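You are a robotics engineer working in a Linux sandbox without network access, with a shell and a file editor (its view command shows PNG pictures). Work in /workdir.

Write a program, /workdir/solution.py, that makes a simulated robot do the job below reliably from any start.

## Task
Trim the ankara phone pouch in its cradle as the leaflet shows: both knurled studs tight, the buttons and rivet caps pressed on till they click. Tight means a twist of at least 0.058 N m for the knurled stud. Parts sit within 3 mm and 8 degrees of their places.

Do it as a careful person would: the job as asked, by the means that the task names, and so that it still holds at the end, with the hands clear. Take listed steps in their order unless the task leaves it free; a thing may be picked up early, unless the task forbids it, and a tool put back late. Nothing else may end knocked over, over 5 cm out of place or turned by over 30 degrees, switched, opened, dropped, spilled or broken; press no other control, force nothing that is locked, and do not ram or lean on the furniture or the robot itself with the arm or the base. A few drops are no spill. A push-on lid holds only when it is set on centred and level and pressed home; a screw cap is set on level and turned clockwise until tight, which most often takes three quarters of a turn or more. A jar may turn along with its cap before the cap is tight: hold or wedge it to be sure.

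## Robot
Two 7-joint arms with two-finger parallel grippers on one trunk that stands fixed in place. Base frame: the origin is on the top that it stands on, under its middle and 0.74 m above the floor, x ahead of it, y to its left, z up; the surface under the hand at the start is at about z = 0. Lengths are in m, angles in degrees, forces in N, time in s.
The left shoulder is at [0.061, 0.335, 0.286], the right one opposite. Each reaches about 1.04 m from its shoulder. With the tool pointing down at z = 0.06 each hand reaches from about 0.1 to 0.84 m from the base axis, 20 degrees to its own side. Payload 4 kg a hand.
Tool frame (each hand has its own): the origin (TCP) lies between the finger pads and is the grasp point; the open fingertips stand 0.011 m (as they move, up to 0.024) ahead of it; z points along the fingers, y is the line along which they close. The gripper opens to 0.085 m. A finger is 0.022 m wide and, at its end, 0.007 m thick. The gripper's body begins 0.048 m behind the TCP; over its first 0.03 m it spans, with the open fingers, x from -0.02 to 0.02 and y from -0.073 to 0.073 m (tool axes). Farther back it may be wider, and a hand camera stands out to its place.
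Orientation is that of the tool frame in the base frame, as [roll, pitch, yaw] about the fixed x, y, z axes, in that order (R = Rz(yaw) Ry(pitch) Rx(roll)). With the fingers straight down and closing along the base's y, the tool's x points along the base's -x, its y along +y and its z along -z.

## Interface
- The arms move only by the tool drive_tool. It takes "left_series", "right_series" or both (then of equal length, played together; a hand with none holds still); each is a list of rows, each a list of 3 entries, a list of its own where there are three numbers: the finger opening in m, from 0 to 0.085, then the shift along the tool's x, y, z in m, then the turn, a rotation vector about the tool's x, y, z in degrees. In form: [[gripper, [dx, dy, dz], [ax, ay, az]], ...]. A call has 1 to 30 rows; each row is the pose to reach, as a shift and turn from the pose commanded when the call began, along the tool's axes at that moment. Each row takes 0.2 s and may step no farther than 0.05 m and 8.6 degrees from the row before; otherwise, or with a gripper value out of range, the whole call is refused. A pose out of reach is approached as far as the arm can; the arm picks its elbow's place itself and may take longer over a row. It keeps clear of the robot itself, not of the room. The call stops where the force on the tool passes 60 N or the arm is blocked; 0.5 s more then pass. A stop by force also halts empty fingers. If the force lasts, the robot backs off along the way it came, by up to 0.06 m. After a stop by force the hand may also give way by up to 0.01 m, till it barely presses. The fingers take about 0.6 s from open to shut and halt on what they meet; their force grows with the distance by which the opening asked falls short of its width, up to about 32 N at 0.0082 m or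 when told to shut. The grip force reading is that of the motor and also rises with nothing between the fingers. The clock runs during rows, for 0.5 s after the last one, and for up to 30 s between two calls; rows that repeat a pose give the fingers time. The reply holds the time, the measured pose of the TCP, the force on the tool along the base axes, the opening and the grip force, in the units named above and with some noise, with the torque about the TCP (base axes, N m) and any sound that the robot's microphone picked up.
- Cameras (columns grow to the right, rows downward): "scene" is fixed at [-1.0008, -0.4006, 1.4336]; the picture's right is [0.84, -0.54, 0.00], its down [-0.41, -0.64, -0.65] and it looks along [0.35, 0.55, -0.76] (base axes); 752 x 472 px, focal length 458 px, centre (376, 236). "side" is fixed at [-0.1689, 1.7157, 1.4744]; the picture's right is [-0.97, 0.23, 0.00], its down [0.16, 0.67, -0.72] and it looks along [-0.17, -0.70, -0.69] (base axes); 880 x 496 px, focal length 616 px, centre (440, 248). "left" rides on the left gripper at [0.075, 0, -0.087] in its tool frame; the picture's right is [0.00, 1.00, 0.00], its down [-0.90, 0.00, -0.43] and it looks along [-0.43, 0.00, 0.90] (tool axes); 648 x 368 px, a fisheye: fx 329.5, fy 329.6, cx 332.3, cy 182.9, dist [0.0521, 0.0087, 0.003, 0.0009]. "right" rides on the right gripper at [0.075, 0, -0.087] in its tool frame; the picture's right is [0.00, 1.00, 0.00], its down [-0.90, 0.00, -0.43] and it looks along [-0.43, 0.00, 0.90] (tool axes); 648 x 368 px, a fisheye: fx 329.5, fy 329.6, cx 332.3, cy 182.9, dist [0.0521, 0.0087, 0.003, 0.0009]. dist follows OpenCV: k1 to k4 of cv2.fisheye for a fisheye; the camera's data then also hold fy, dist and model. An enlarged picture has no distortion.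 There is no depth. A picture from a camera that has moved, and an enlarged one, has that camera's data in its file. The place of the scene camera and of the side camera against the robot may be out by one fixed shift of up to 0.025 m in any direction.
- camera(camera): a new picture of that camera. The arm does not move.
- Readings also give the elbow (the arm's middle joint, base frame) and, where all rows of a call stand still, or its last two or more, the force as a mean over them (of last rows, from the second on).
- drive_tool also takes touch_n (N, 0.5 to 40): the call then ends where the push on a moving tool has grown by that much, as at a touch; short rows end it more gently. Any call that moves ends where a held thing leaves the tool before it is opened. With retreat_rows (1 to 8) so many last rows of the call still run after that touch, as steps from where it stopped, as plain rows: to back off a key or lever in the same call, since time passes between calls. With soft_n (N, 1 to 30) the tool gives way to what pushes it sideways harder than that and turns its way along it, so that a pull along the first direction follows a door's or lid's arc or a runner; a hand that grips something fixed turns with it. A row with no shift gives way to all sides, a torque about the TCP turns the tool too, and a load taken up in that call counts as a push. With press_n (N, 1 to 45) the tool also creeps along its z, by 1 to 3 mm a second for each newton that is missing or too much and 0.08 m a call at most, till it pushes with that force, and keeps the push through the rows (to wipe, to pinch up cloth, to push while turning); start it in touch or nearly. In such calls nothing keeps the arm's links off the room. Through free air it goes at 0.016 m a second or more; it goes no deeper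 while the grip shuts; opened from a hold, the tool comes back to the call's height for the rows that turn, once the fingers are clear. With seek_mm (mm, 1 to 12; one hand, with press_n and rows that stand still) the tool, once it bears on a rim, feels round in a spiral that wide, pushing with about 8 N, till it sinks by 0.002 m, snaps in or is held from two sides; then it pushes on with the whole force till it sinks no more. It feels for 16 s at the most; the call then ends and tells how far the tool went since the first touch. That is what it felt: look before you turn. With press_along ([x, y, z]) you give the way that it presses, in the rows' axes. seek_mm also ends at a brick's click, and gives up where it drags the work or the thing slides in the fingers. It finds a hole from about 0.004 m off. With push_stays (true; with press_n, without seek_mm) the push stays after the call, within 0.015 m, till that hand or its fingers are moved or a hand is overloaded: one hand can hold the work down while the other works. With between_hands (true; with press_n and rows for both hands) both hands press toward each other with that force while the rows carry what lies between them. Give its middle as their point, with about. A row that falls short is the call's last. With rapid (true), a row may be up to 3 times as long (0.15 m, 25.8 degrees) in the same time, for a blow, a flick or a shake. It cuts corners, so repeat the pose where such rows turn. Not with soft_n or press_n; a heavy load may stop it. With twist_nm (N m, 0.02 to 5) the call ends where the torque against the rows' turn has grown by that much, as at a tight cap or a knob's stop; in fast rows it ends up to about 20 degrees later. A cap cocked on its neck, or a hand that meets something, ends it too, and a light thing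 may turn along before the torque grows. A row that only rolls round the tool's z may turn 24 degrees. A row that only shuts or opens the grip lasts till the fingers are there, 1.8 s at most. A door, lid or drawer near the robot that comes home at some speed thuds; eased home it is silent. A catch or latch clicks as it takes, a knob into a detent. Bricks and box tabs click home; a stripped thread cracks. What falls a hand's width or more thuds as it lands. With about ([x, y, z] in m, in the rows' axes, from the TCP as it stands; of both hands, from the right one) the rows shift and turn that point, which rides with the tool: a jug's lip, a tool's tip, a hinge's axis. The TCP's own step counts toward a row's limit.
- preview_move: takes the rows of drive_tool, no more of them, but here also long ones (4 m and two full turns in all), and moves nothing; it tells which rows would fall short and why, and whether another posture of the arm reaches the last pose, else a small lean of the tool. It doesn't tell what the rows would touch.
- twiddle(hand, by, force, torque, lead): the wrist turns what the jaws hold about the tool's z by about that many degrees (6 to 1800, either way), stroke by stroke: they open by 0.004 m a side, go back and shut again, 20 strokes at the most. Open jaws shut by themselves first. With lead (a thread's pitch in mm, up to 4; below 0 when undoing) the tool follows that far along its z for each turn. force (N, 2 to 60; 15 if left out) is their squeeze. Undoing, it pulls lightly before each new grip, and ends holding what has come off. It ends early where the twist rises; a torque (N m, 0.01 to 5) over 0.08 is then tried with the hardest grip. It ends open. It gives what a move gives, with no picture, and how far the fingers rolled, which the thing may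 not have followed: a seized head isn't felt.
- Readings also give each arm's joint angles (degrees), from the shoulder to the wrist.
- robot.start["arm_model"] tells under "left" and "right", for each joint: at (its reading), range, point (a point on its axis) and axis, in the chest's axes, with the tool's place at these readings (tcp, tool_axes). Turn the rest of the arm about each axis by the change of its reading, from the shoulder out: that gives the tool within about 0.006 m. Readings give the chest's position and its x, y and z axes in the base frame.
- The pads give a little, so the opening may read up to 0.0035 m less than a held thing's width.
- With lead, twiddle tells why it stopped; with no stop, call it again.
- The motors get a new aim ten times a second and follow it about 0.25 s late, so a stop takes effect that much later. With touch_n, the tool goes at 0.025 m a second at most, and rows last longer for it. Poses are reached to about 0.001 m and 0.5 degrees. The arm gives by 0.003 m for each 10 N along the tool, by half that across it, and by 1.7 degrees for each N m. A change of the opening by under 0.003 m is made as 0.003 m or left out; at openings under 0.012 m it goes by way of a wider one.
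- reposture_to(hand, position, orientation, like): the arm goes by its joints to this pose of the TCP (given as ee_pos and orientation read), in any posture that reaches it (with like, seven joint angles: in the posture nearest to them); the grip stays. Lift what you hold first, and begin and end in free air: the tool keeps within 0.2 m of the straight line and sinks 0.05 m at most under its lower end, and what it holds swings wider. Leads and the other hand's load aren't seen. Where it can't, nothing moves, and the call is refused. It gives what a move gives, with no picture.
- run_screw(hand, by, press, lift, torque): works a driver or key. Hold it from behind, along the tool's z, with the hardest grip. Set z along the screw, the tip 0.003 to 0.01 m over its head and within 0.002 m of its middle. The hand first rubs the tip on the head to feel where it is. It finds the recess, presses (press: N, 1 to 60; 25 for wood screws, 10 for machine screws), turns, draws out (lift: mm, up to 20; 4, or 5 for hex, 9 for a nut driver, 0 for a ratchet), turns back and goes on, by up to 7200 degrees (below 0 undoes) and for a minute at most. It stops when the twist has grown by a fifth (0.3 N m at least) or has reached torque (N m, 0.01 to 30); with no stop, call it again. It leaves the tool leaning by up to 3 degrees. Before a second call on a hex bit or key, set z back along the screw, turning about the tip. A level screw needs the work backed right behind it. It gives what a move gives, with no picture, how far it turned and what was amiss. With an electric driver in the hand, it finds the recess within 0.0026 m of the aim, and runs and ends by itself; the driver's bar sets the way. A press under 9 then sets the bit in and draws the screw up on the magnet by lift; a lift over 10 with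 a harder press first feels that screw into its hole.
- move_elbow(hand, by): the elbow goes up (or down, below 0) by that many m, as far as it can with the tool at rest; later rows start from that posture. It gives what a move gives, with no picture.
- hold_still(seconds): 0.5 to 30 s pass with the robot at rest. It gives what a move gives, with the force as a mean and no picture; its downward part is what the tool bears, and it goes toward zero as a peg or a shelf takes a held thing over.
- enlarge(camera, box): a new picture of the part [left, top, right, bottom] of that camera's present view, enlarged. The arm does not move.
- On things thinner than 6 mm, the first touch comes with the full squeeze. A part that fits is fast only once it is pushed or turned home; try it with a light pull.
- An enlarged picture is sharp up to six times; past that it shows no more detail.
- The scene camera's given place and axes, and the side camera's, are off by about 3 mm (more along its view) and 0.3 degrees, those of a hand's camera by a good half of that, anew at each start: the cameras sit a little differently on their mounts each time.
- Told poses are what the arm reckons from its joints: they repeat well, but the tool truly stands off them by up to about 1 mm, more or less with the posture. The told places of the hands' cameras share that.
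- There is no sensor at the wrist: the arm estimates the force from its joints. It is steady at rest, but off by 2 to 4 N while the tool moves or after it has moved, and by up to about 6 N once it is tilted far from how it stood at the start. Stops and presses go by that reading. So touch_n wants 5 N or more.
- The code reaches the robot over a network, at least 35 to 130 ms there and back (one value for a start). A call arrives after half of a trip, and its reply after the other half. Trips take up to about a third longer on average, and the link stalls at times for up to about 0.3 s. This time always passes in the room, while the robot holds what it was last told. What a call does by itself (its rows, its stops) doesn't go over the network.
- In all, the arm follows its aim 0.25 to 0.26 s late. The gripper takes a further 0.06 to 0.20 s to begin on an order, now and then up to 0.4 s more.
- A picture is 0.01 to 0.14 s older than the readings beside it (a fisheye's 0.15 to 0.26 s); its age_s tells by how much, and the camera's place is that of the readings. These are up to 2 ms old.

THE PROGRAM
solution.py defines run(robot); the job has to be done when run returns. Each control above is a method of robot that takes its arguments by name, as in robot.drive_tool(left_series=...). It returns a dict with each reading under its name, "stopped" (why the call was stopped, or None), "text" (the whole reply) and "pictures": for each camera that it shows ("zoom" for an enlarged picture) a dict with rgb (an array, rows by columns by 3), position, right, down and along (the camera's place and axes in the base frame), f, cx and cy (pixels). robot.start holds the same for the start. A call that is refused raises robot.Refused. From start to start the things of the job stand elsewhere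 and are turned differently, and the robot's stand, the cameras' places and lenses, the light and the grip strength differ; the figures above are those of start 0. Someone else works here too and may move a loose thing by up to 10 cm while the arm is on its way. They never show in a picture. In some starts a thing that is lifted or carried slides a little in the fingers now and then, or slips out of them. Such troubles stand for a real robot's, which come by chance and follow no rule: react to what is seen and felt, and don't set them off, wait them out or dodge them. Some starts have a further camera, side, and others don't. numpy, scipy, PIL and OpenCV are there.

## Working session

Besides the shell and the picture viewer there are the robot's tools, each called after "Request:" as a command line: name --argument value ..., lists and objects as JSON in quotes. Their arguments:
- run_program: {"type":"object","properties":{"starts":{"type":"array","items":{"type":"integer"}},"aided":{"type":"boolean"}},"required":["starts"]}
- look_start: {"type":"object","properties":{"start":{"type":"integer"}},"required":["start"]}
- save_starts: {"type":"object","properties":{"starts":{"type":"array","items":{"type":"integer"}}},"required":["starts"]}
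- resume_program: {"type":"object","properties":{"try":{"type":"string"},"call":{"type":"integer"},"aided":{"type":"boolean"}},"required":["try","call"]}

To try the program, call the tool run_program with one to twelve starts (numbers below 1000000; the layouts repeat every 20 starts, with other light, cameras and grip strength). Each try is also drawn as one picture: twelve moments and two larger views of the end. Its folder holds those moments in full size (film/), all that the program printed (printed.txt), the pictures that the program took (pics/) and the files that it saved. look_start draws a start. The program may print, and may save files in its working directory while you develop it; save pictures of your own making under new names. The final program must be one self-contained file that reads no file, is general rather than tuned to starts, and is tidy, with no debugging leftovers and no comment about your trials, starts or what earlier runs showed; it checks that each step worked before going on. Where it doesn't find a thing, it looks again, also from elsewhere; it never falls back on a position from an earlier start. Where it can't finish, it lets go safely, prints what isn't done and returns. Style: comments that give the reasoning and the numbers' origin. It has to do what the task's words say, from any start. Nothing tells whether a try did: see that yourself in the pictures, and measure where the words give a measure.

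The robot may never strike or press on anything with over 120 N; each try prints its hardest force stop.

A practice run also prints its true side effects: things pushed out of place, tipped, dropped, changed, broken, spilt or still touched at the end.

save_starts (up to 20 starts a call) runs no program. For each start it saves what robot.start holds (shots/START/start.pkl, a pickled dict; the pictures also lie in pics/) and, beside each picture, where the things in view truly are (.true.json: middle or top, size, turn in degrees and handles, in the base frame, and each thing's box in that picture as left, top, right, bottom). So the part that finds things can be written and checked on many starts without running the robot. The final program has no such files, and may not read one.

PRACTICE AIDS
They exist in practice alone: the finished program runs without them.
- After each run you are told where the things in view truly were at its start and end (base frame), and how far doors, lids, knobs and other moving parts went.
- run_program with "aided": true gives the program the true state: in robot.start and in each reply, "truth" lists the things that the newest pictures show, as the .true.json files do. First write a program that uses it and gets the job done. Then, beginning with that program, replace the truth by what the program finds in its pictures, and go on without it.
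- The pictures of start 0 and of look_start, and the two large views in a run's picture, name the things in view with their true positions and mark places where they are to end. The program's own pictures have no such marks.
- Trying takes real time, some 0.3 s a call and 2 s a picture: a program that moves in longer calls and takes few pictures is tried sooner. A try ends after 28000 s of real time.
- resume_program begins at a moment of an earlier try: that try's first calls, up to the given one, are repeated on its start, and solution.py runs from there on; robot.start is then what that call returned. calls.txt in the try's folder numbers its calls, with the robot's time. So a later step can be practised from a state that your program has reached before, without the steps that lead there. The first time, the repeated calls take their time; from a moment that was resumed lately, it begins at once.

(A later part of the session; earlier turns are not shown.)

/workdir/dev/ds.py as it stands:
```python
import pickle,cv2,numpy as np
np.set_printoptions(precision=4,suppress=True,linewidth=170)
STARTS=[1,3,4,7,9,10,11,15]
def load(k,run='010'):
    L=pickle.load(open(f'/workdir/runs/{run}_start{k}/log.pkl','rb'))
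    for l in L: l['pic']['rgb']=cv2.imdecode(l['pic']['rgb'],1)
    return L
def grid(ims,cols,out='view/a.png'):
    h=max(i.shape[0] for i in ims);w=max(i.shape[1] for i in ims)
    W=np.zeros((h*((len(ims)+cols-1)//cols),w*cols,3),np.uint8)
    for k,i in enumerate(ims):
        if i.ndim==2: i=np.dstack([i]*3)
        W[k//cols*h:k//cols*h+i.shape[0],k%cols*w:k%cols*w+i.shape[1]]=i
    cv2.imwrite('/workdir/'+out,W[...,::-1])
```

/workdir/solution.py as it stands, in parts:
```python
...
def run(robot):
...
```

View /workdir/view/a.png

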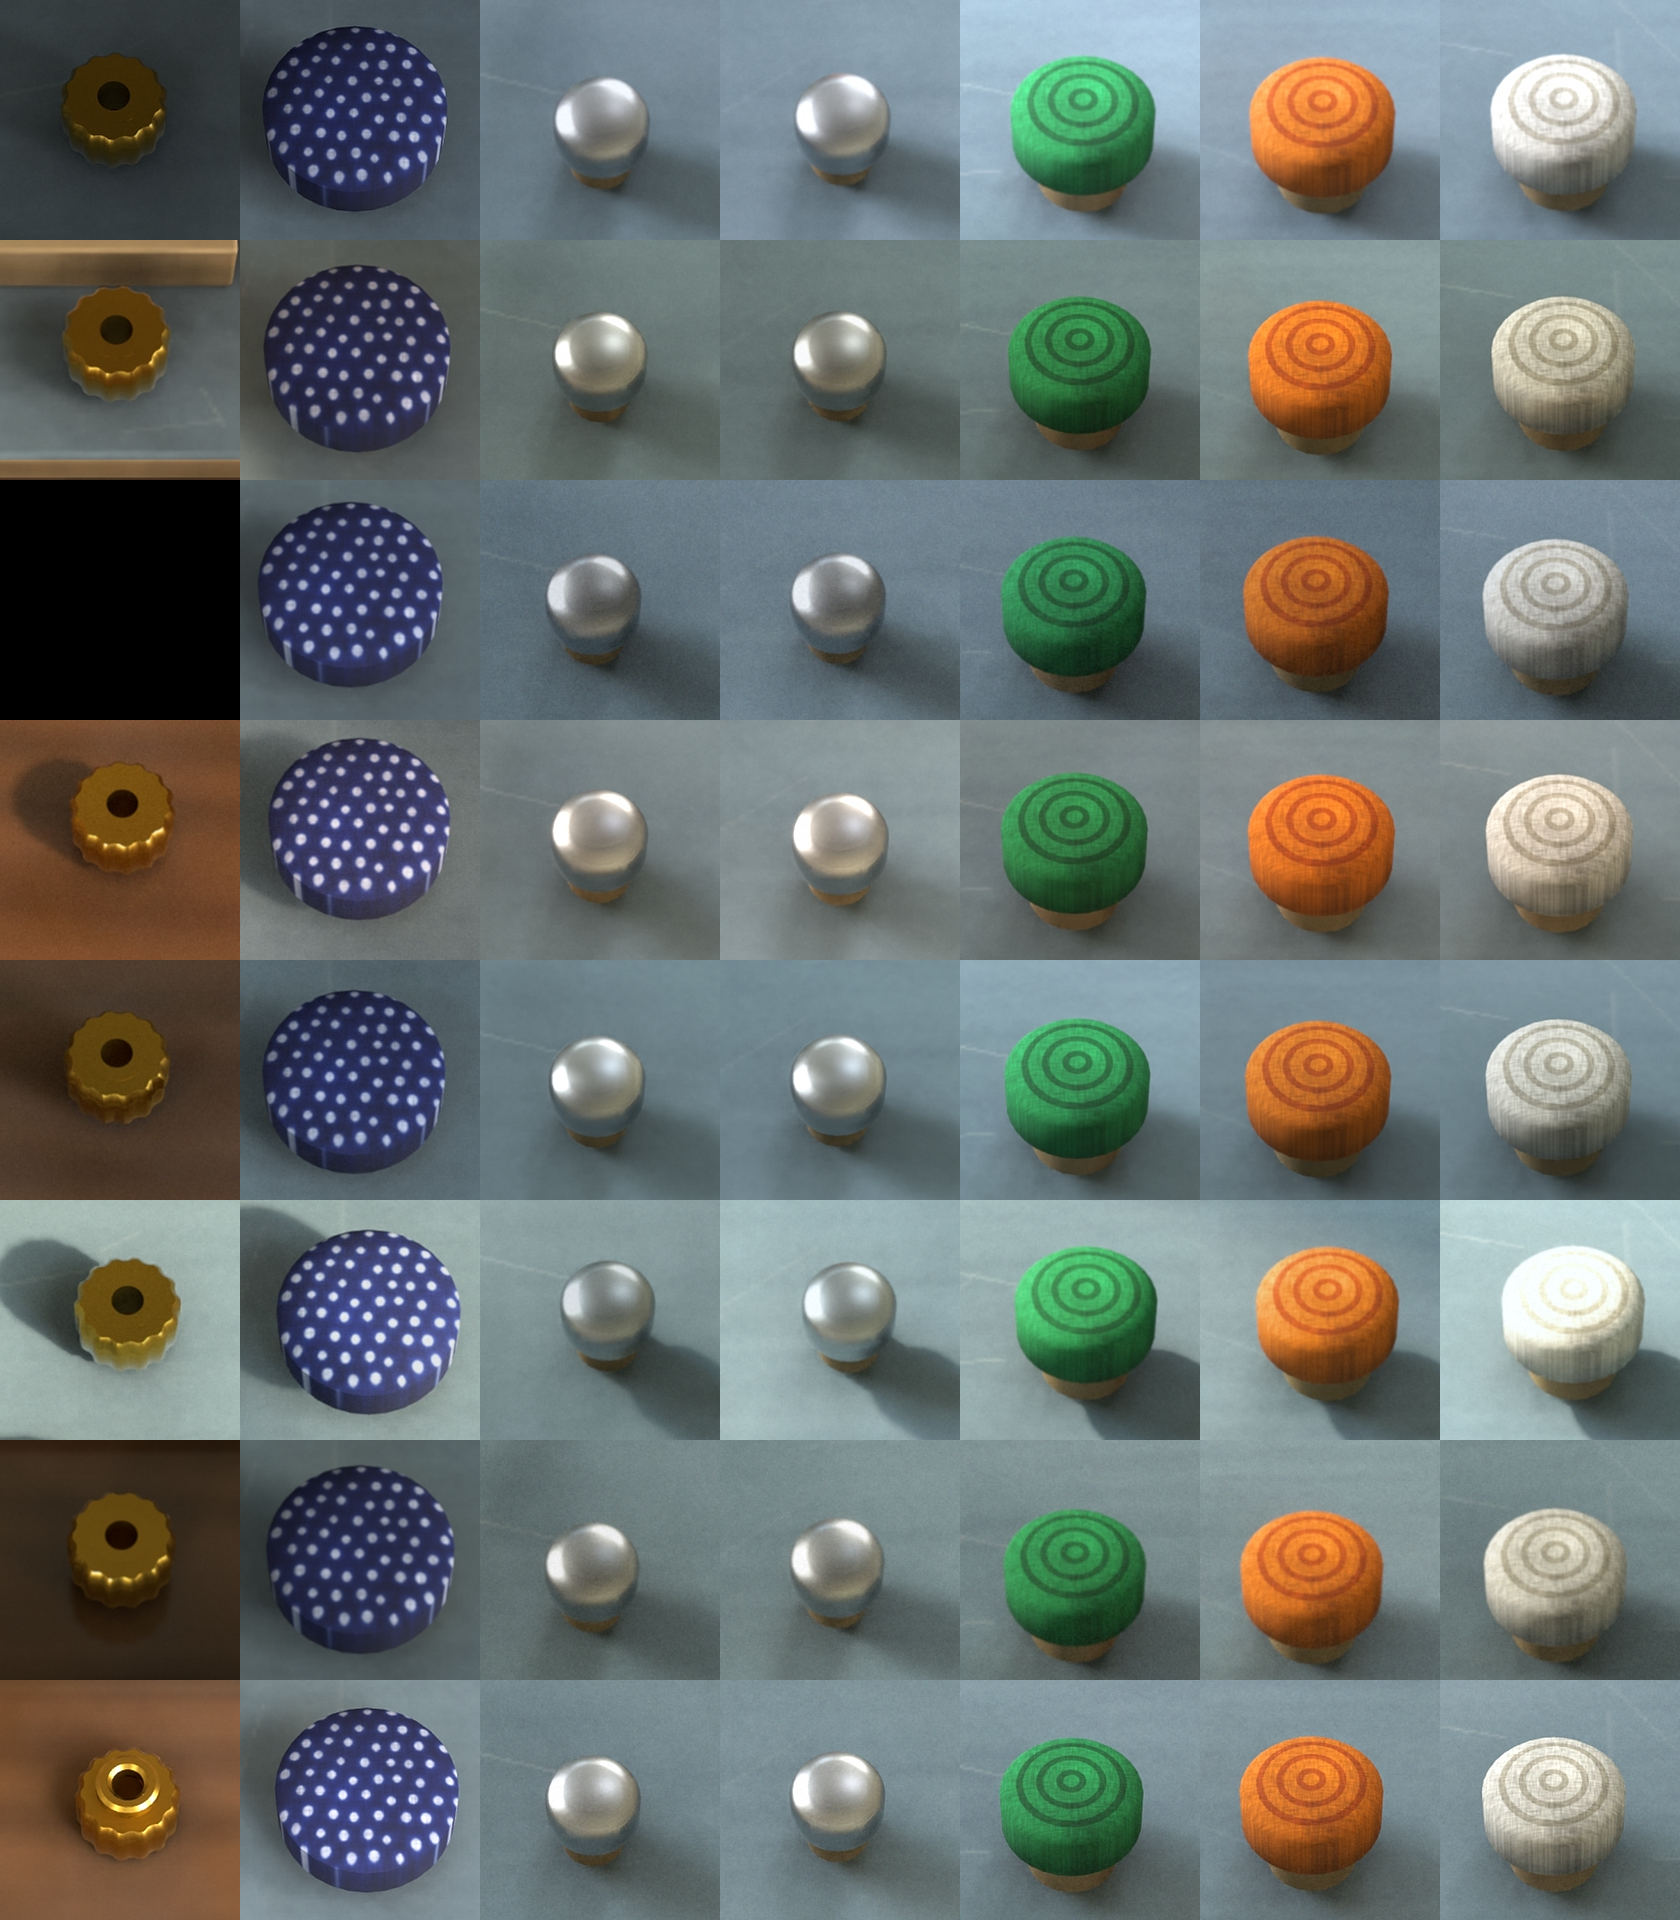

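```bash
cd /workdir && cat > /tmp/a.py <<'E'
import sys,json,glob;sys.path.insert(0,'dev')
from ds import *
for i in range(20):
    S={};B=None;Lf=None
    for f in glob.glob(f'shots/{i}/pics/*.true.json'):
        j=json.load(open(f))
        for t in (j if isinstance(j,list) else j.get('things',[])):
            if 'stud' in t['name']: S[tuple(t['centre'])]=(t['yaw'],t.get('tilt'),t['size'],t.get('foot_top_z'),[k for k in t if k not in('name','centre','yaw','tilt','size','foot_top_z','box')])
            if 'board' in t['name']: B=t['centre']
            if 'pouch leaflet' in t['name']: Lf=(t['centre'],t['yaw'])
    print(i,B[:2],Lf,S)
ims=[]
for k in STARTS:
    L=load(k)
    for l in L:
        if 'stud' in l['tag']:
            print(k,l['tcp'],[t for t in l['truth'] if 'stud' in t['name']])
            ims.append(l['pic']['rgb'][204:444,204:444][::-1,::-1])
grid(ims,6)
E
python3 /tmp/a.py | cut -c1-330
```

```text
0 [0.342, 0.15] ([0.624, 0.129, 0.133], -89.0) {(0.439, 0.242, 0.015): (-71.0, 0, [0.015, 0.015, 0.012], [0.009, 0.021], []), (0.499, 0.212, 0.006): (173.0, 0, [0.015, 0.015, 0.012], [0.0, 0.012], [])}
1 [0.342, 0.15] ([0.61, 0.125, 0.133], -86.0) {(0.221, -0.142, 0.015): (-71.0, 0, [0.015, 0.015, 0.012], [0.009, 0.021], []), (0.402, -0.137, 0.015): (8.0, 0, [0.015, 0.015, 0.012], [0.009, 0.021], [])}
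2 [0.342, 0.15] ([0.61, 0.159, 0.133], -89.0) {(0.449, -0.135, 0.015): (-169.0, 0, [0.015, 0.015, 0.012], [0.009, 0.021], []), (0.418, -0.16, 0.015): (-165.0, 0, [0.015, 0.015, 0.012], [0.009, 0.021], [])}
3 [0.342, 0.15] ([0.602, 0.142, 0.133], -94.0) {(0.227, 0.093, 0.015): (78.0, 0, [0.015, 0.015, 0.012], [0.009, 0.021], []), (0.47, -0.208, 0.006): (-110.0, 0, [0.015, 0.015, 0.012], [0.0, 0.012], [])}
4 [0.292, 0.2] ([0.543, 0.251, 0.133], -90.0) {(0.176, -0.193, 0.006): (97.0, 0, [0.015, 0.015, 0.012], [0.0, 0.012], []), (0.146, 0.152, 0.006): (167.0, 0, [0.015, 0.015, 0.012], [0.0, 0.012], [])}
5 [0.342, 0.2] ([0.609, 0.196, 0.133], -92.0) {(0.134, 0.004, 0.006): (-68.0, 0, [0.015, 0.015, 0.012], [0.0, 0.012], []), (0.409, -0.101, 0.015): (-65.0, 0, [0.015, 0.015, 0.012], [0.009, 0.021], [])}
6 [0.342, 0.15] ([0.624, 0.192, 0.133], -92.0) {(0.412, 0.039, 0.015): (61.0, 0, [0.015, 0.015, 0.012], [0.009, 0.021], []), (0.579, -0.099, 0.006): (-29.0, 0, [0.015, 0.015, 0.012], [0.0, 0.012], [])}
7 [0.342, 0.25] ([0.608, 0.258, 0.133], -92.0) {(0.403, -0.117, 0.006): (-88.0, 0, [0.015, 0.015, 0.012], [0.0, 0.012], []), (0.428, 0.113, 0.015): (85.0, 0, [0.015, 0.015, 0.012], [0.009, 0.021], [])}
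8 [0.342, 0.25] ([0.598, 0.34, 0.133], -88.0) {(0.41, 0.145, 0.015): (-8.0, 0, [0.015, 0.015, 0.012], [0.009, 0.021], []), (0.184, 0.033, 0.006): (-14.0, 0, [0.015, 0.015, 0.012], [0.0, 0.012], [])}
9 [0.342, 0.25] ([0.605, 0.296, 0.133], -92.0) {(0.321, -0.119, 0.006): (-83.0, 0, [0.015, 0.015, 0.012], [0.0, 0.012], []), (0.234, -0.017, 0.015): (10.0, 0, [0.015, 0.015, 0.012], [0.009, 0.021], [])}
10 [0.342, 0.15] ([0.6, 0.199, 0.133], -88.0) {(0.4, -0.14, 0.015): (-103.0, 0, [0.015, 0.015, 0.012], [0.009, 0.021], []), (0.241, -0.138, 0.015): (-63.0, 0, [0.015, 0.015, 0.012], [0.009, 0.021], [])}
11 [0.292, 0.15] ([0.565, 0.15, 0.133], -90.0) {(0.445, 0.025, 0.006): (-28.0, 0, [0.015, 0.015, 0.012], [0.0, 0.012], []), (0.11, -0.017, 0.006): (-147.0, 0, [0.015, 0.015, 0.012], [0.0, 0.012], [])}
12 [0.342, 0.15] ([0.615, 0.16, 0.133], -91.0) {(0.491, 0.213, 0.006): (-5.0, 0, [0.015, 0.015, 0.012], [0.0, 0.012], []), (0.164, -0.097, 0.006): (-80.0, 0, [0.015, 0.015, 0.012], [0.0, 0.012], [])}
13 [0.342, 0.15] ([0.61, 0.123, 0.133], -84.0) {(0.406, -0.158, 0.015): (53.0, 0, [0.015, 0.015, 0.012], [0.009, 0.021], []), (0.229, -0.075, 0.015): (32.0, 0, [0.015, 0.015, 0.012], [0.009, 0.021], [])}
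14 [0.342, 0.2] ([0.609, 0.28, 0.133], -88.0) {(0.214, 0.247, 0.015): (-151.0, 0, [0.015, 0.015, 0.012], [0.009, 0.021], []), (0.249, -0.097, 0.015): (-35.0, 0, [0.015, 0.015, 0.012], [0.009, 0.021], [])}
15 [0.342, 0.2] ([0.61, 0.234, 0.133], -86.0) {(0.186, -0.045, 0.006): (-70.0, 180, [0.015, 0.015, 0.012], [0.0, 0.012], []), (0.425, 0.105, 0.015): (-157.0, 0, [0.015, 0.015, 0.012], [0.009, 0.021], [])}
16 [0.342, 0.15] ([0.609, 0.076, 0.133], -89.0) {(0.25, -0.148, 0.015): (-41.0, 0, [0.015, 0.015, 0.012], [0.009, 0.021], []), (0.437, -0.034, 0.015): (-41.0, 0, [0.015, 0.015, 0.012], [0.009, 0.021], [])}
17 [0.342, 0.2] ([0.615, 0.2, 0.133], -90.0) {(0.421, 0.102, 0.015): (44.0, 0, [0.015, 0.015, 0.012], [0.009, 0.021], []), (0.494, 0.134, 0.006): (81.0, 0, [0.015, 0.015, 0.012], [0.0, 0.012], [])}
18 [0.342, 0.15] ([0.613, 0.078, 0.133], -87.0) {(0.217, -0.006, 0.015): (-33.0, 0, [0.015, 0.015, 0.012], [0.009, 0.021], []), (0.109, -0.002, 0.006): (44.0, 0, [0.015, 0.015, 0.012], [0.0, 0.012], [])}
19 [0.342, 0.15] ([0.611, 0.104, 0.133], -96.0) {(0.365, 0.281, 0.015): (-85.0, 0, [0.015, 0.015, 0.012], [0.009, 0.021], []), (0.224, -0.039, 0.015): (-113.0, 0, [0.015, 0.015, 0.012], [0.009, 0.021], [])}
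1 [0.3949, -0.1376, 0.0994] [{'name': 'knurled stud', 'centre': [0.221, -0.142, 0.015], 'size': [0.015, 0.015, 0.012], 'yaw': -71.0, 'tilt': 0, 'foot_top_z': [0.009, 0.021]}, {'name': 'knurled stud', 'centre': [0.402, -0.137, 0.015], 'size': [0.015, 0.015, 0.012], 'yaw': 8.0, 'tilt': 0, 'foot_top_z': [0.009, 0.021]}]
3 [0.2203, 0.0925, 0.0988] [{'name': 'knurled stud', 'centre': [0.227, 0.093, 0.015], 'size': [0.015, 0.015, 0.012], 'yaw': 78.0, 'tilt': 0, 'foot_top_z': [0.009, 0.021]}, {'name': 'knurled stud', 'centre': [0.47, -0.208, 0.006], 'size': [0.015, 0.015, 0.012], 'yaw': -110.0, 'tilt': 0, 'foot_top_z': [0.0, 0.012]}]
3 [0.4634, -0.2091, 0.091] [{'name': 'knurled stud', 'centre': [0.227, 0.093, 0.015], 'size': [0.015, 0.015, 0.012], 'yaw': 78.0, 'tilt': 0, 'foot_top_z': [0.009, 0.021]}, {'name': 'knurled stud', 'centre': [0.47, -0.208, 0.006], 'size': [0.015, 0.015, 0.012], 'yaw': -110.0, 'tilt': 0, 'foot_top_z': [0.0, 0.012]}]
7 [0.3955, -0.117, 0.0906] [{'name': 'knurled stud', 'centre': [0.403, -0.117, 0.006], 'size': [0.015, 0.015, 0.012], 'yaw': -88.0, 'tilt': 0, 'foot_top_z': [0.0, 0.012]}, {'name': 'knurled stud', 'centre': [0.428, 0.113, 0.015], 'size': [0.015, 0.015, 0.012], 'yaw': 85.0, 'tilt': 0, 'foot_top_z': [0.009, 0.021]}]
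7 [0.4209, 0.1131, 0.0989] [{'name': 'knurled stud', 'centre': [0.403, -0.117, 0.006], 'size': [0.015, 0.015, 0.012], 'yaw': -88.0, 'tilt': 0, 'foot_top_z': [0.0, 0.012]}, {'name': 'knurled stud', 'centre': [0.428, 0.113, 0.015], 'size': [0.015, 0.015, 0.012], 'yaw': 85.0, 'tilt': 0, 'foot_top_z': [0.009, 0.021]}]
9 [0.3136, -0.1194, 0.09] [{'name': 'knurled stud', 'centre': [0.321, -0.119, 0.006], 'size': [0.015, 0.015, 0.012], 'yaw': -83.0, 'tilt': 0, 'foot_top_z': [0.0, 0.012]}, {'name': 'knurled stud', 'centre': [0.234, -0.017, 0.015], 'size': [0.015, 0.015, 0.012], 'yaw': 10.0, 'tilt': 0, 'foot_top_z': [0.009, 0.021]}]
9 [0.227, -0.0171, 0.1] [{'name': 'knurled stud', 'centre': [0.321, -0.119, 0.006], 'size': [0.015, 0.015, 0.012], 'yaw': -83.0, 'tilt': 0, 'foot_top_z': [0.0, 0.012]}, {'name': 'knurled stud', 'centre': [0.234, -0.017, 0.015], 'size': [0.015, 0.015, 0.012], 'yaw': 10.0, 'tilt': 0, 'foot_top_z': [0.009, 0.021]}]
10 [0.3935, -0.1394, 0.0993] [{'name': 'knurled stud', 'centre': [0.4, -0.14, 0.015], 'size': [0.015, 0.015, 0.012], 'yaw': -103.0, 'tilt': 0, 'foot_top_z': [0.009, 0.021]}, {'name': 'knurled stud', 'centre': [0.241, -0.138, 0.015], 'size': [0.015, 0.015, 0.012], 'yaw': -63.0, 'tilt': 0, 'foot_top_z': [0.009, 0.021]}]
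11 [0.4384, 0.025, 0.0904] [{'name': 'knurled stud', 'centre': [0.445, 0.025, 0.006], 'size': [0.015, 0.015, 0.012], 'yaw': -28.0, 'tilt': 0, 'foot_top_z': [0.0, 0.012]}, {'name': 'knurled stud', 'centre': [0.11, -0.017, 0.006], 'size': [0.015, 0.015, 0.012], 'yaw': -147.0, 'tilt': 0, 'foot_top_z': [0.0, 0.012]}]
15 [0.1792, -0.0449, 0.0902] [{'name': 'knurled stud', 'centre': [0.186, -0.045, 0.006], 'size': [0.015, 0.015, 0.012], 'yaw': -70.0, 'tilt': 180, 'foot_top_z': [0.0, 0.012]}, {'name': 'knurled stud', 'centre': [0.425, 0.105, 0.015], 'size': [0.015, 0.015, 0.012], 'yaw': -157.0, 'tilt': 0, 'foot_top_z': [0.009, 0.021]}]
15 [0.4185, 0.1051, 0.0996] [{'name': 'knurled stud', 'centre': [0.186, -0.045, 0.006], 'size': [0.015, 0.015, 0.012], 'yaw': -70.0, 'tilt': 180, 'foot_top_z': [0.0, 0.012]}, {'name': 'knurled stud', 'centre': [0.425, 0.105, 0.015], 'size': [0.015, 0.015, 0.012], 'yaw': -157.0, 'tilt': 0, 'foot_top_z': [0.009, 0.021]}]
```

View /workdir/view/a.png

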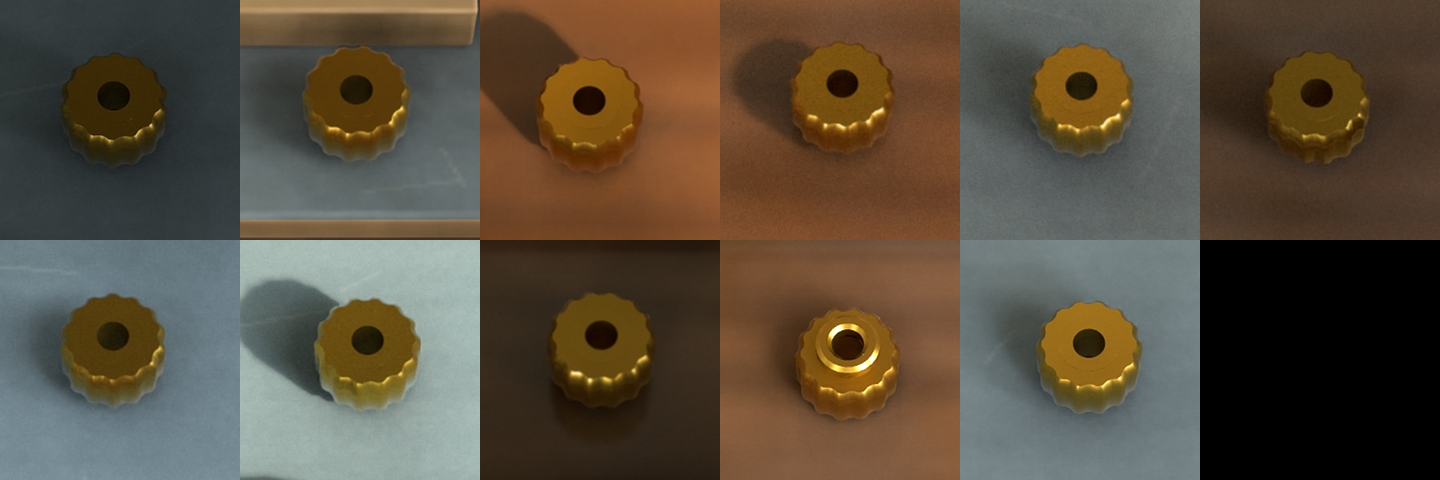

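```bash
cd /workdir
cat > /tmp/a.py <<'E'
import sys,json,glob,pickle;sys.path.insert(0,'dev')
from ds import *
print({tuple(np.round(pickle.load(open(f'shots/{i}/start.pkl','rb'))['chest position'],3)) for i in range(20)})
s=pickle.load(open('shots/0/start.pkl','rb'));print([k for k in s])
for side in ('left','right'):
    m=s['arm_model'][side]; print(side,type(m), m if side=='right' else '')
print(sorted(glob.glob('runs/006_start0/pics/*zoom.png')))
fs=[f'runs/004_start0/pics/{n:03d}_zoom.png' for n in (19,21,46,52)]+[f'runs/009_start0/pics/{n:03d}_zoom.png' for n in (186,202,215,231)]
grid([cv2.resize(cv2.imread(f)[::-1,::-1,::-1],(450,450),interpolation=cv2.INTER_AREA) for f in fs],4)
E
python3 /tmp/a.py | cut -c1-1500
```

```text
{(np.float64(-0.0), np.float64(-0.0), np.float64(0.286))}
['stopped', 'text', 't', 'left_ee_pos', 'left_orientation', 'left_wrist_force', 'left_moment', 'left_finger_gap', 'left_grasp_force', 'left_joint angles', 'left_elbow', 'right_ee_pos', 'right_orientation', 'right_wrist_force', 'right_moment', 'right_finger_gap', 'right_grasp_force', 'right_joint angles', 'right_elbow', 'chest position', 'chest axes', 'pictures', 'arm_model']
left <class 'dict'> 
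right <class 'dict'> {'at': [49.22, 24.23, -0.55, 71.05, 0.23, 84.71, 130.29], 'range': [[-175.0, 175.0], [-126.0, 126.0], [-175.0, 175.0], [2.0, 145.0], [-175.0, 175.0], [-117.0, 117.0], [-175.0, 175.0]], 'point': [[0.06, -0.33, -0.1283], [0.0641, -0.3335, 0.0], [0.1253, -0.2723, 0.1919], [0.1768, -0.2028, 0.3838], [0.306, -0.0403, 0.3646], [0.3741, 0.0403, 0.3549], [0.374, 0.0405, 0.1874]], 'axis': [[0.0, 0.0, 1.0], [-0.7573, 0.6531, 0.0], [-0.268, -0.3107, -0.9119], [-0.763, 0.6464, 0.004], [-0.6434, -0.76, 0.0919], [-0.7632, 0.6461, -0.0001], [-0.0002, -0.0001, 1.0]], 'slides': [False, False, False, False, False, False, False], 'tcp': [0.374, 0.0405, 0.0454], 'tool_axes': [[-1.0, -0.0008, -0.0002], [-0.0008, 1.0, 0.0001], [0.0002, 0.0001, -1.0]]}
['runs/006_start0/pics/061_zoom.png', 'runs/006_start0/pics/067_zoom.png', 'runs/006_start0/pics/071_zoom.png', 'runs/006_start0/pics/074_zoom.png', 'runs/006_start0/pics/078_zoom.png', 'runs/006_start0/pics/089_zoom.png', 'runs/006_start0/pics/094_zoom.png', 'runs/006_start0/pics/101_zoom.png', 'runs/006_start0/pics/105_zoom.png', 'runs/006_start0/pics/107_zoom.png', 'runs/006_start0/pics/110_zoom.png', 'runs/006_start0/pics/112_zoom.png', 'runs/006_start0/pics/114_zoom.png', 'runs/006_start0/pics/117_zoom.png']
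```

View /workdir/view/a.png

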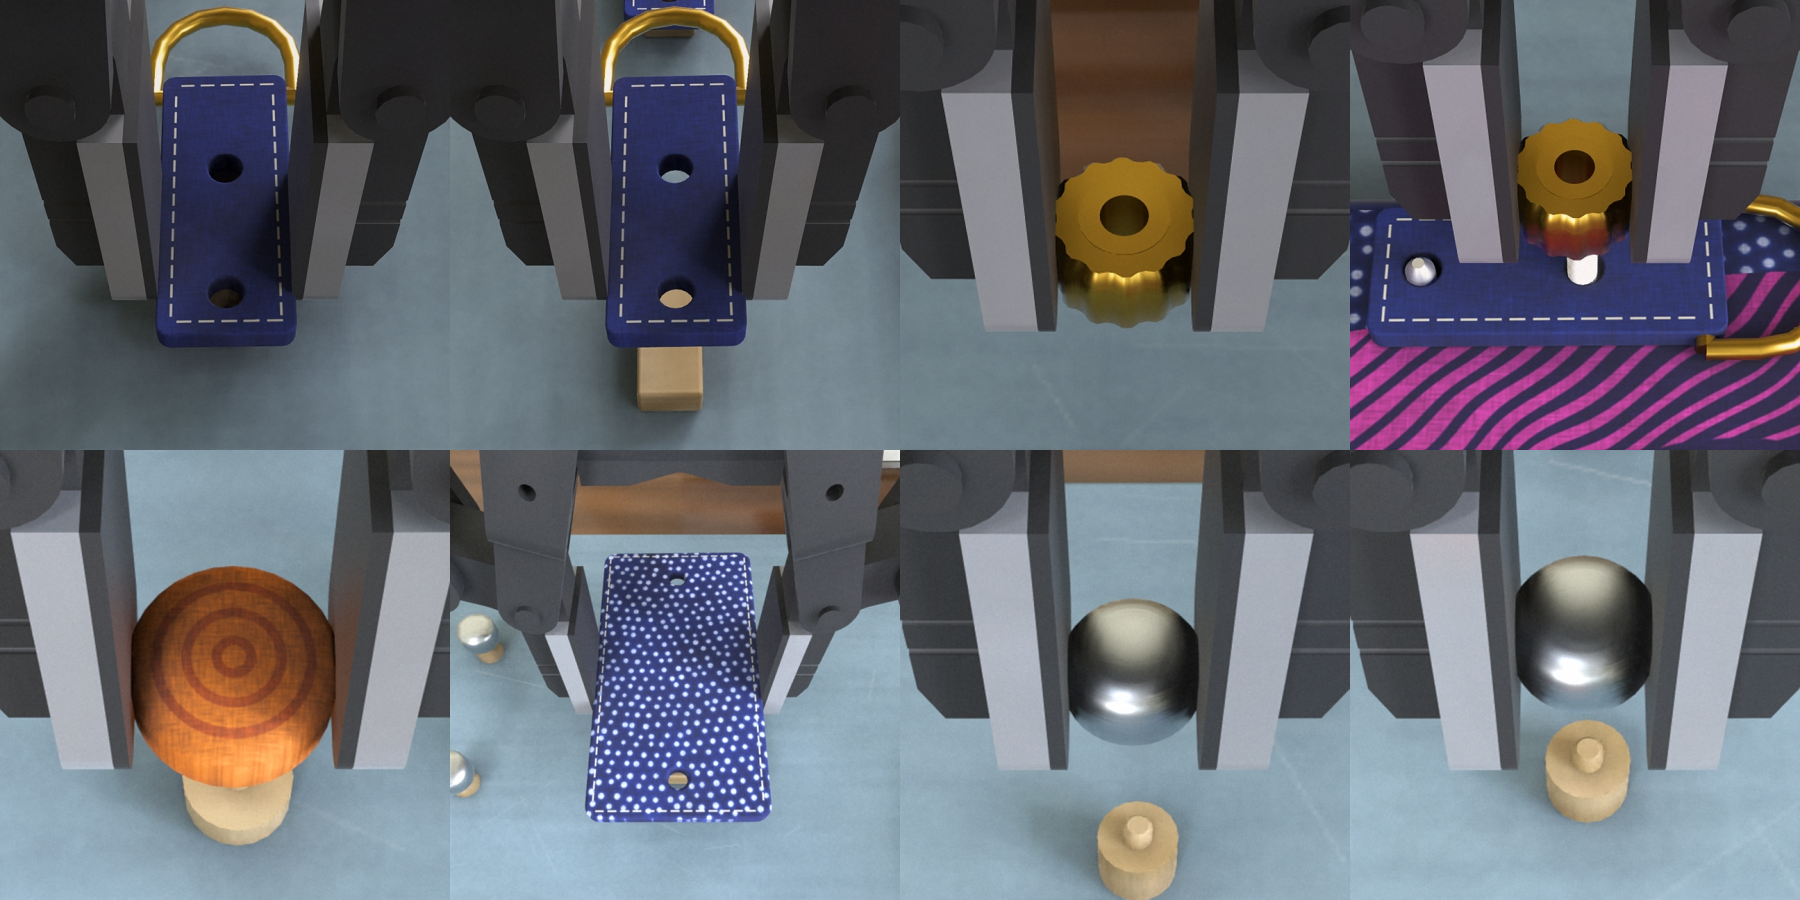

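```bash
cd /workdir && cat > dev/src/00_head.py <<'E'
"""Trim the ankara phone pouch as its leaflet shows.

The leaflet's order is: two strap loops, two knurled studs, the closing tab, the large
button, three covered buttons, the pocket band and two rivet caps.  Every part goes the
same way: it is found in survey pictures, measured from two sides close up, gripped,
measured again in the fingers over its pin, set down by touch, checked in a new picture,
and then screwed or pressed home.

Lengths are in m and angles in degrees.  Sizes of parts and fingers were measured in
enlarged hand-camera pictures; every place comes from the pictures of the present run.
"""
import math
from dataclasses import dataclass, field

import cv2
import numpy as np
from scipy.optimize import least_squares
from scipy.spatial.transform import Rotation

MM = 0.001
X, Y, Z = np.eye(3)


class Trouble(Exception):
    """A step did not work; the text says what was seen or felt."""


def turn(axis, degrees):
    return Rotation.from_rotvec(np.multiply(axis, degrees), degrees=True).as_matrix()


def wrap(degrees, period=360.0):
    return (degrees + period / 2) % period - period / 2


def ramp(value, low, high):
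    return np.clip((value - low) / (high - low), 0.0, 1.0)


def norm(vector):
    return float(np.linalg.norm(vector))


@dataclass
class Pose:
    """A frame: its origin and its axes (as columns) in the frame that holds it."""
    at: np.ndarray
    axes: np.ndarray = field(default_factory=lambda: np.eye(3))

    @staticmethod
    def level(x, y, z, yaw=0.0):
        return Pose(np.array([x, y, z], float), turn(Z, yaw))

    @property
    def yaw(self):
        return math.degrees(math.atan2(self.axes[1, 0], self.axes[0, 0]))

    def place(self, points):
        return np.asarray(points) @ self.axes.T + self.at

    def local(self, points):
        return (np.asarray(points) - self.at) @ self.axes

    def inverse(self):
        return Pose(-self.at @ self.axes, self.axes.T)

    def shifted(self, by):
        return Pose(self.at + by, self.axes)

    def nudged(self, step):
        """Shifted by step[:3] and turned about its origin by the rotation vector step[3:]."""
        return Pose(self.at + step[:3], turn(step[3:], 1.0) @ self.axes)

    def __matmul__(self, inner):
        return Pose(self.place(inner.at), self.axes @ inner.axes)
E
cat > dev/src/20_view.py <<'E'


# ---------------------------------------------------------------------------- pictures

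class View:
    """One hand-camera picture, fisheye or enlarged, with the geometry to measure in it."""

    def __init__(self, picture, mount=None):
        self.rgb = picture["rgb"]
        self.f, self.centre = picture["f"], np.array([picture["cx"], picture["cy"]])
        self.dist = picture.get("dist")
        self.told = Pose(np.array(picture["position"], float),
                         np.array([picture[k] for k in ("right", "down", "along")], float).T)
        self.camera = self.told @ mount if mount else self.told
        self._slopes = {}

    def project(self, points):
        seen = self.camera.local(points)
        depth = np.maximum(seen[..., 2:], 1e-6)
        if self.dist is None:
            return self.centre + self.f * seen[..., :2] / depth
        off_axis = np.maximum(np.hypot(seen[..., :1], seen[..., 1:2]), 1e-9)
        angle = np.arctan2(off_axis, depth)
        bent = angle * np.polyval([*self.dist[::-1], 1.0], angle ** 2)
        return self.centre + self.f * bent * seen[..., :2] / off_axis

    def inside(self, pixels, margin=2):
        size = np.array(self.rgb.shape[1::-1])
        return np.all((pixels >= margin) & (pixels < size - margin), axis=-1)

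    def on_plane(self, pixels, z, camera=None):
        """Where the rays of an enlarged picture's pixels meet the level plane at height z."""
        camera = camera or self.camera
        rays = np.c_[(pixels - self.centre) / self.f, np.ones(len(pixels))] @ camera.axes.T
        return camera.at + rays * ((z - camera.at[2]) / rays[:, 2:])

    def scale(self, point):
        """Pixels per m at a point."""
        return self.f / norm(point - self.camera.at)

    def plan(self, points):
        """The picture resampled at a grid of points, and which of them it shows."""
        pixels = self.project(points).astype(np.float32)
        shown = self.inside(pixels)
        if self.dist is not None:
            # The open fingers fill the fisheye below row 222, but for a gap in the middle.
            shown &= (pixels[..., 1] < 222) | ((abs(pixels[..., 0] - self.centre[0]) < 90)
                                               & (pixels[..., 1] < 320))
        middle = tuple(n // 2 for n in points.shape[:2])
        shrink = norm(points[0, 1] - points[0, 0]) * self.scale(points[middle])
        smooth = cv2.GaussianBlur(self.rgb, (0, 0), 0.4 * shrink) if shrink > 1.5 else self.rgb
        return cv2.remap(smooth, pixels, None, cv2.INTER_LINEAR), shown

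    def slopes(self, blur):
        """The colour gradients along columns and rows, after a blur of so many pixels."""
        blur = round(max(blur, 0.8), 1)
        if blur not in self._slopes:
            # The logarithm makes an edge in the hand's shadow count like one in the sun.
            image = cv2.GaussianBlur(np.log(self.rgb.astype(np.float32) + 25.0), (0, 0), blur)
            self._slopes[blur] = [cv2.Sobel(image, cv2.CV_32F, *d, scale=blur / 8)
                                  for d in ((1, 0), (0, 1))]
        return self._slopes[blur]


def sample(image, pixels):
    """Values of an image at a two-dimensional array of pixel places."""
    return cv2.remap(image, pixels.astype(np.float32), None, cv2.INTER_LINEAR)


def grid(frame, half_x, half_y, step):
    """Points on a frame's x-y plane; columns run along x and rows along y."""
    xs, ys = (np.arange(-round(h / step), round(h / step) + 1) * step for h in (half_x, half_y))
    gx, gy = np.meshgrid(xs, ys)
    return frame.place(np.stack([gx, gy, 0 * gx], -1))
E
cat > dev/build.sh <<'E'
#!/bin/bash
# usage: dev/build.sh [extra.py]  -> solution.py (extra is appended, for experiments)
cd /workdir && cat dev/src/*.py $1 > solution.py && cat dev/src/*.py > dev/sol.py
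E
chmod +x dev/build.sh; cat > /tmp/a.py <<'E'
import sys,json,glob,pickle;sys.path.insert(0,'dev')
import ds
from sol import *
# colour statistics of the parts in survey views
acc={}
for k in ds.STARTS:
    L=ds.load(k)
    T={}
    for l in L:
        for t in l['truth']: T[(t['name'],tuple(t['centre']))]=t
    for l in L:
        if l['tag']!='survey': continue
        v=View(l['pic'])
        for t in T.values():
            if not any(s in t['name'] for s in ('stud','button','tab','strap','band','cap','phone','board')): continue
            c=np.array(t['centre'])+[0,0,t['size'][2]/2-0.002]
            if 'strap' in t['name']: c=c+[0,0.012,0]
            if 'board' in t['name']: c=np.array([c[0]+0.08,c[1],0.009])
            r=0.003
            im,ok=v.plan(ds_g:=grid(Pose(c),r*1.3,r*1.3,0.001))
            if not ok.all(): continue
            m=np.log(im.reshape(-1,3).astype(float)+6).mean(0)
            acc.setdefault(t['name'],[]).append([m[0]-m[1],m[2]-m[1],m[1]])
        for p in ([0.15,0.2,0],[0.3,-0.25,0],[0.55,-0.2,0],[0.18,-0.15,0]):
            im,ok=v.plan(grid(Pose(np.array(p,float)),0.004,0.004,0.001))
            if ok.all():
                m=np.log(im.reshape(-1,3).astype(float)+6).mean(0); acc.setdefault('wood',[]).append([m[0]-m[1],m[2]-m[1],m[1]])
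np.set_printoptions(precision=2)
for n,a in acc.items():
    a=np.array(a);q=[0,10,50,90,100];print(f'{n[:22]:22s}',len(a),'a',np.percentile(a[:,0],q),'b',np.percentile(a[:,1],q),'L',np.percentile(a[:,2],[0,50,100]))
E
dev/build.sh; python3 /tmp/a.py
```

```text
dotted pocket band     24 a [-0.13 -0.13 -0.1  -0.05 -0.05] b [0.36 0.39 0.43 0.47 0.48] L [4.27 4.51 4.84]
strap loop             78 a [-0.14 -0.13 -0.1  -0.02  0.01] b [0.45 0.5  0.56 0.61 0.63] L [3.47 4.15 4.65]
rivet cap              58 a [-0.06 -0.05 -0.    0.05  0.05] b [-0.16 -0.13 -0.08 -0.03 -0.  ] L [4.54 4.91 5.21]
green covered button   28 a [-0.86 -0.84 -0.8  -0.76 -0.72] b [-0.58 -0.55 -0.49 -0.45 -0.41] L [4.77 5.01 5.39]
orange covered button  28 a [0.38 0.44 0.58 0.65 0.67] b [-0.95 -0.91 -0.79 -0.62 -0.56] L [4.64 4.83 5.11]
white covered button   32 a [-0.03 -0.01  0.02  0.07  0.07] b [-0.15 -0.13 -0.07 -0.02 -0.  ] L [5.14 5.39 5.56]
pouch work board       30 a [-0.16 -0.15 -0.13 -0.05 -0.02] b [-0.07 -0.05  0.02  0.05  0.08] L [4.36 4.98 5.18]
stiffened phone pouch  46 a [0.27 0.31 0.51 0.68 0.73] b [0.27 0.31 0.52 0.63 0.69] L [3.69 4.22 4.61]
wood                   96 a [-0.13  0.14  0.26  0.34  0.46] b [-0.52 -0.36 -0.26 -0.08  0.02] L [3.69 4.61 5.18]
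yellow closing tab     40 a [0.   0.18 0.25 0.28 0.31] b [-1.28 -1.24 -1.19 -0.81 -0.75] L [4.67 5.17 5.56]
knurled stud           51 a [-0.    0.03  0.27  0.38  0.43] b [-1.43 -1.23 -1.02 -0.21 -0.02] L [3.7  4.63 5.43]
large button           32 a [-0.13 -0.13 -0.09 -0.02 -0.01] b [0.34 0.38 0.45 0.52 0.55] L [3.85 4.46 4.86]
```

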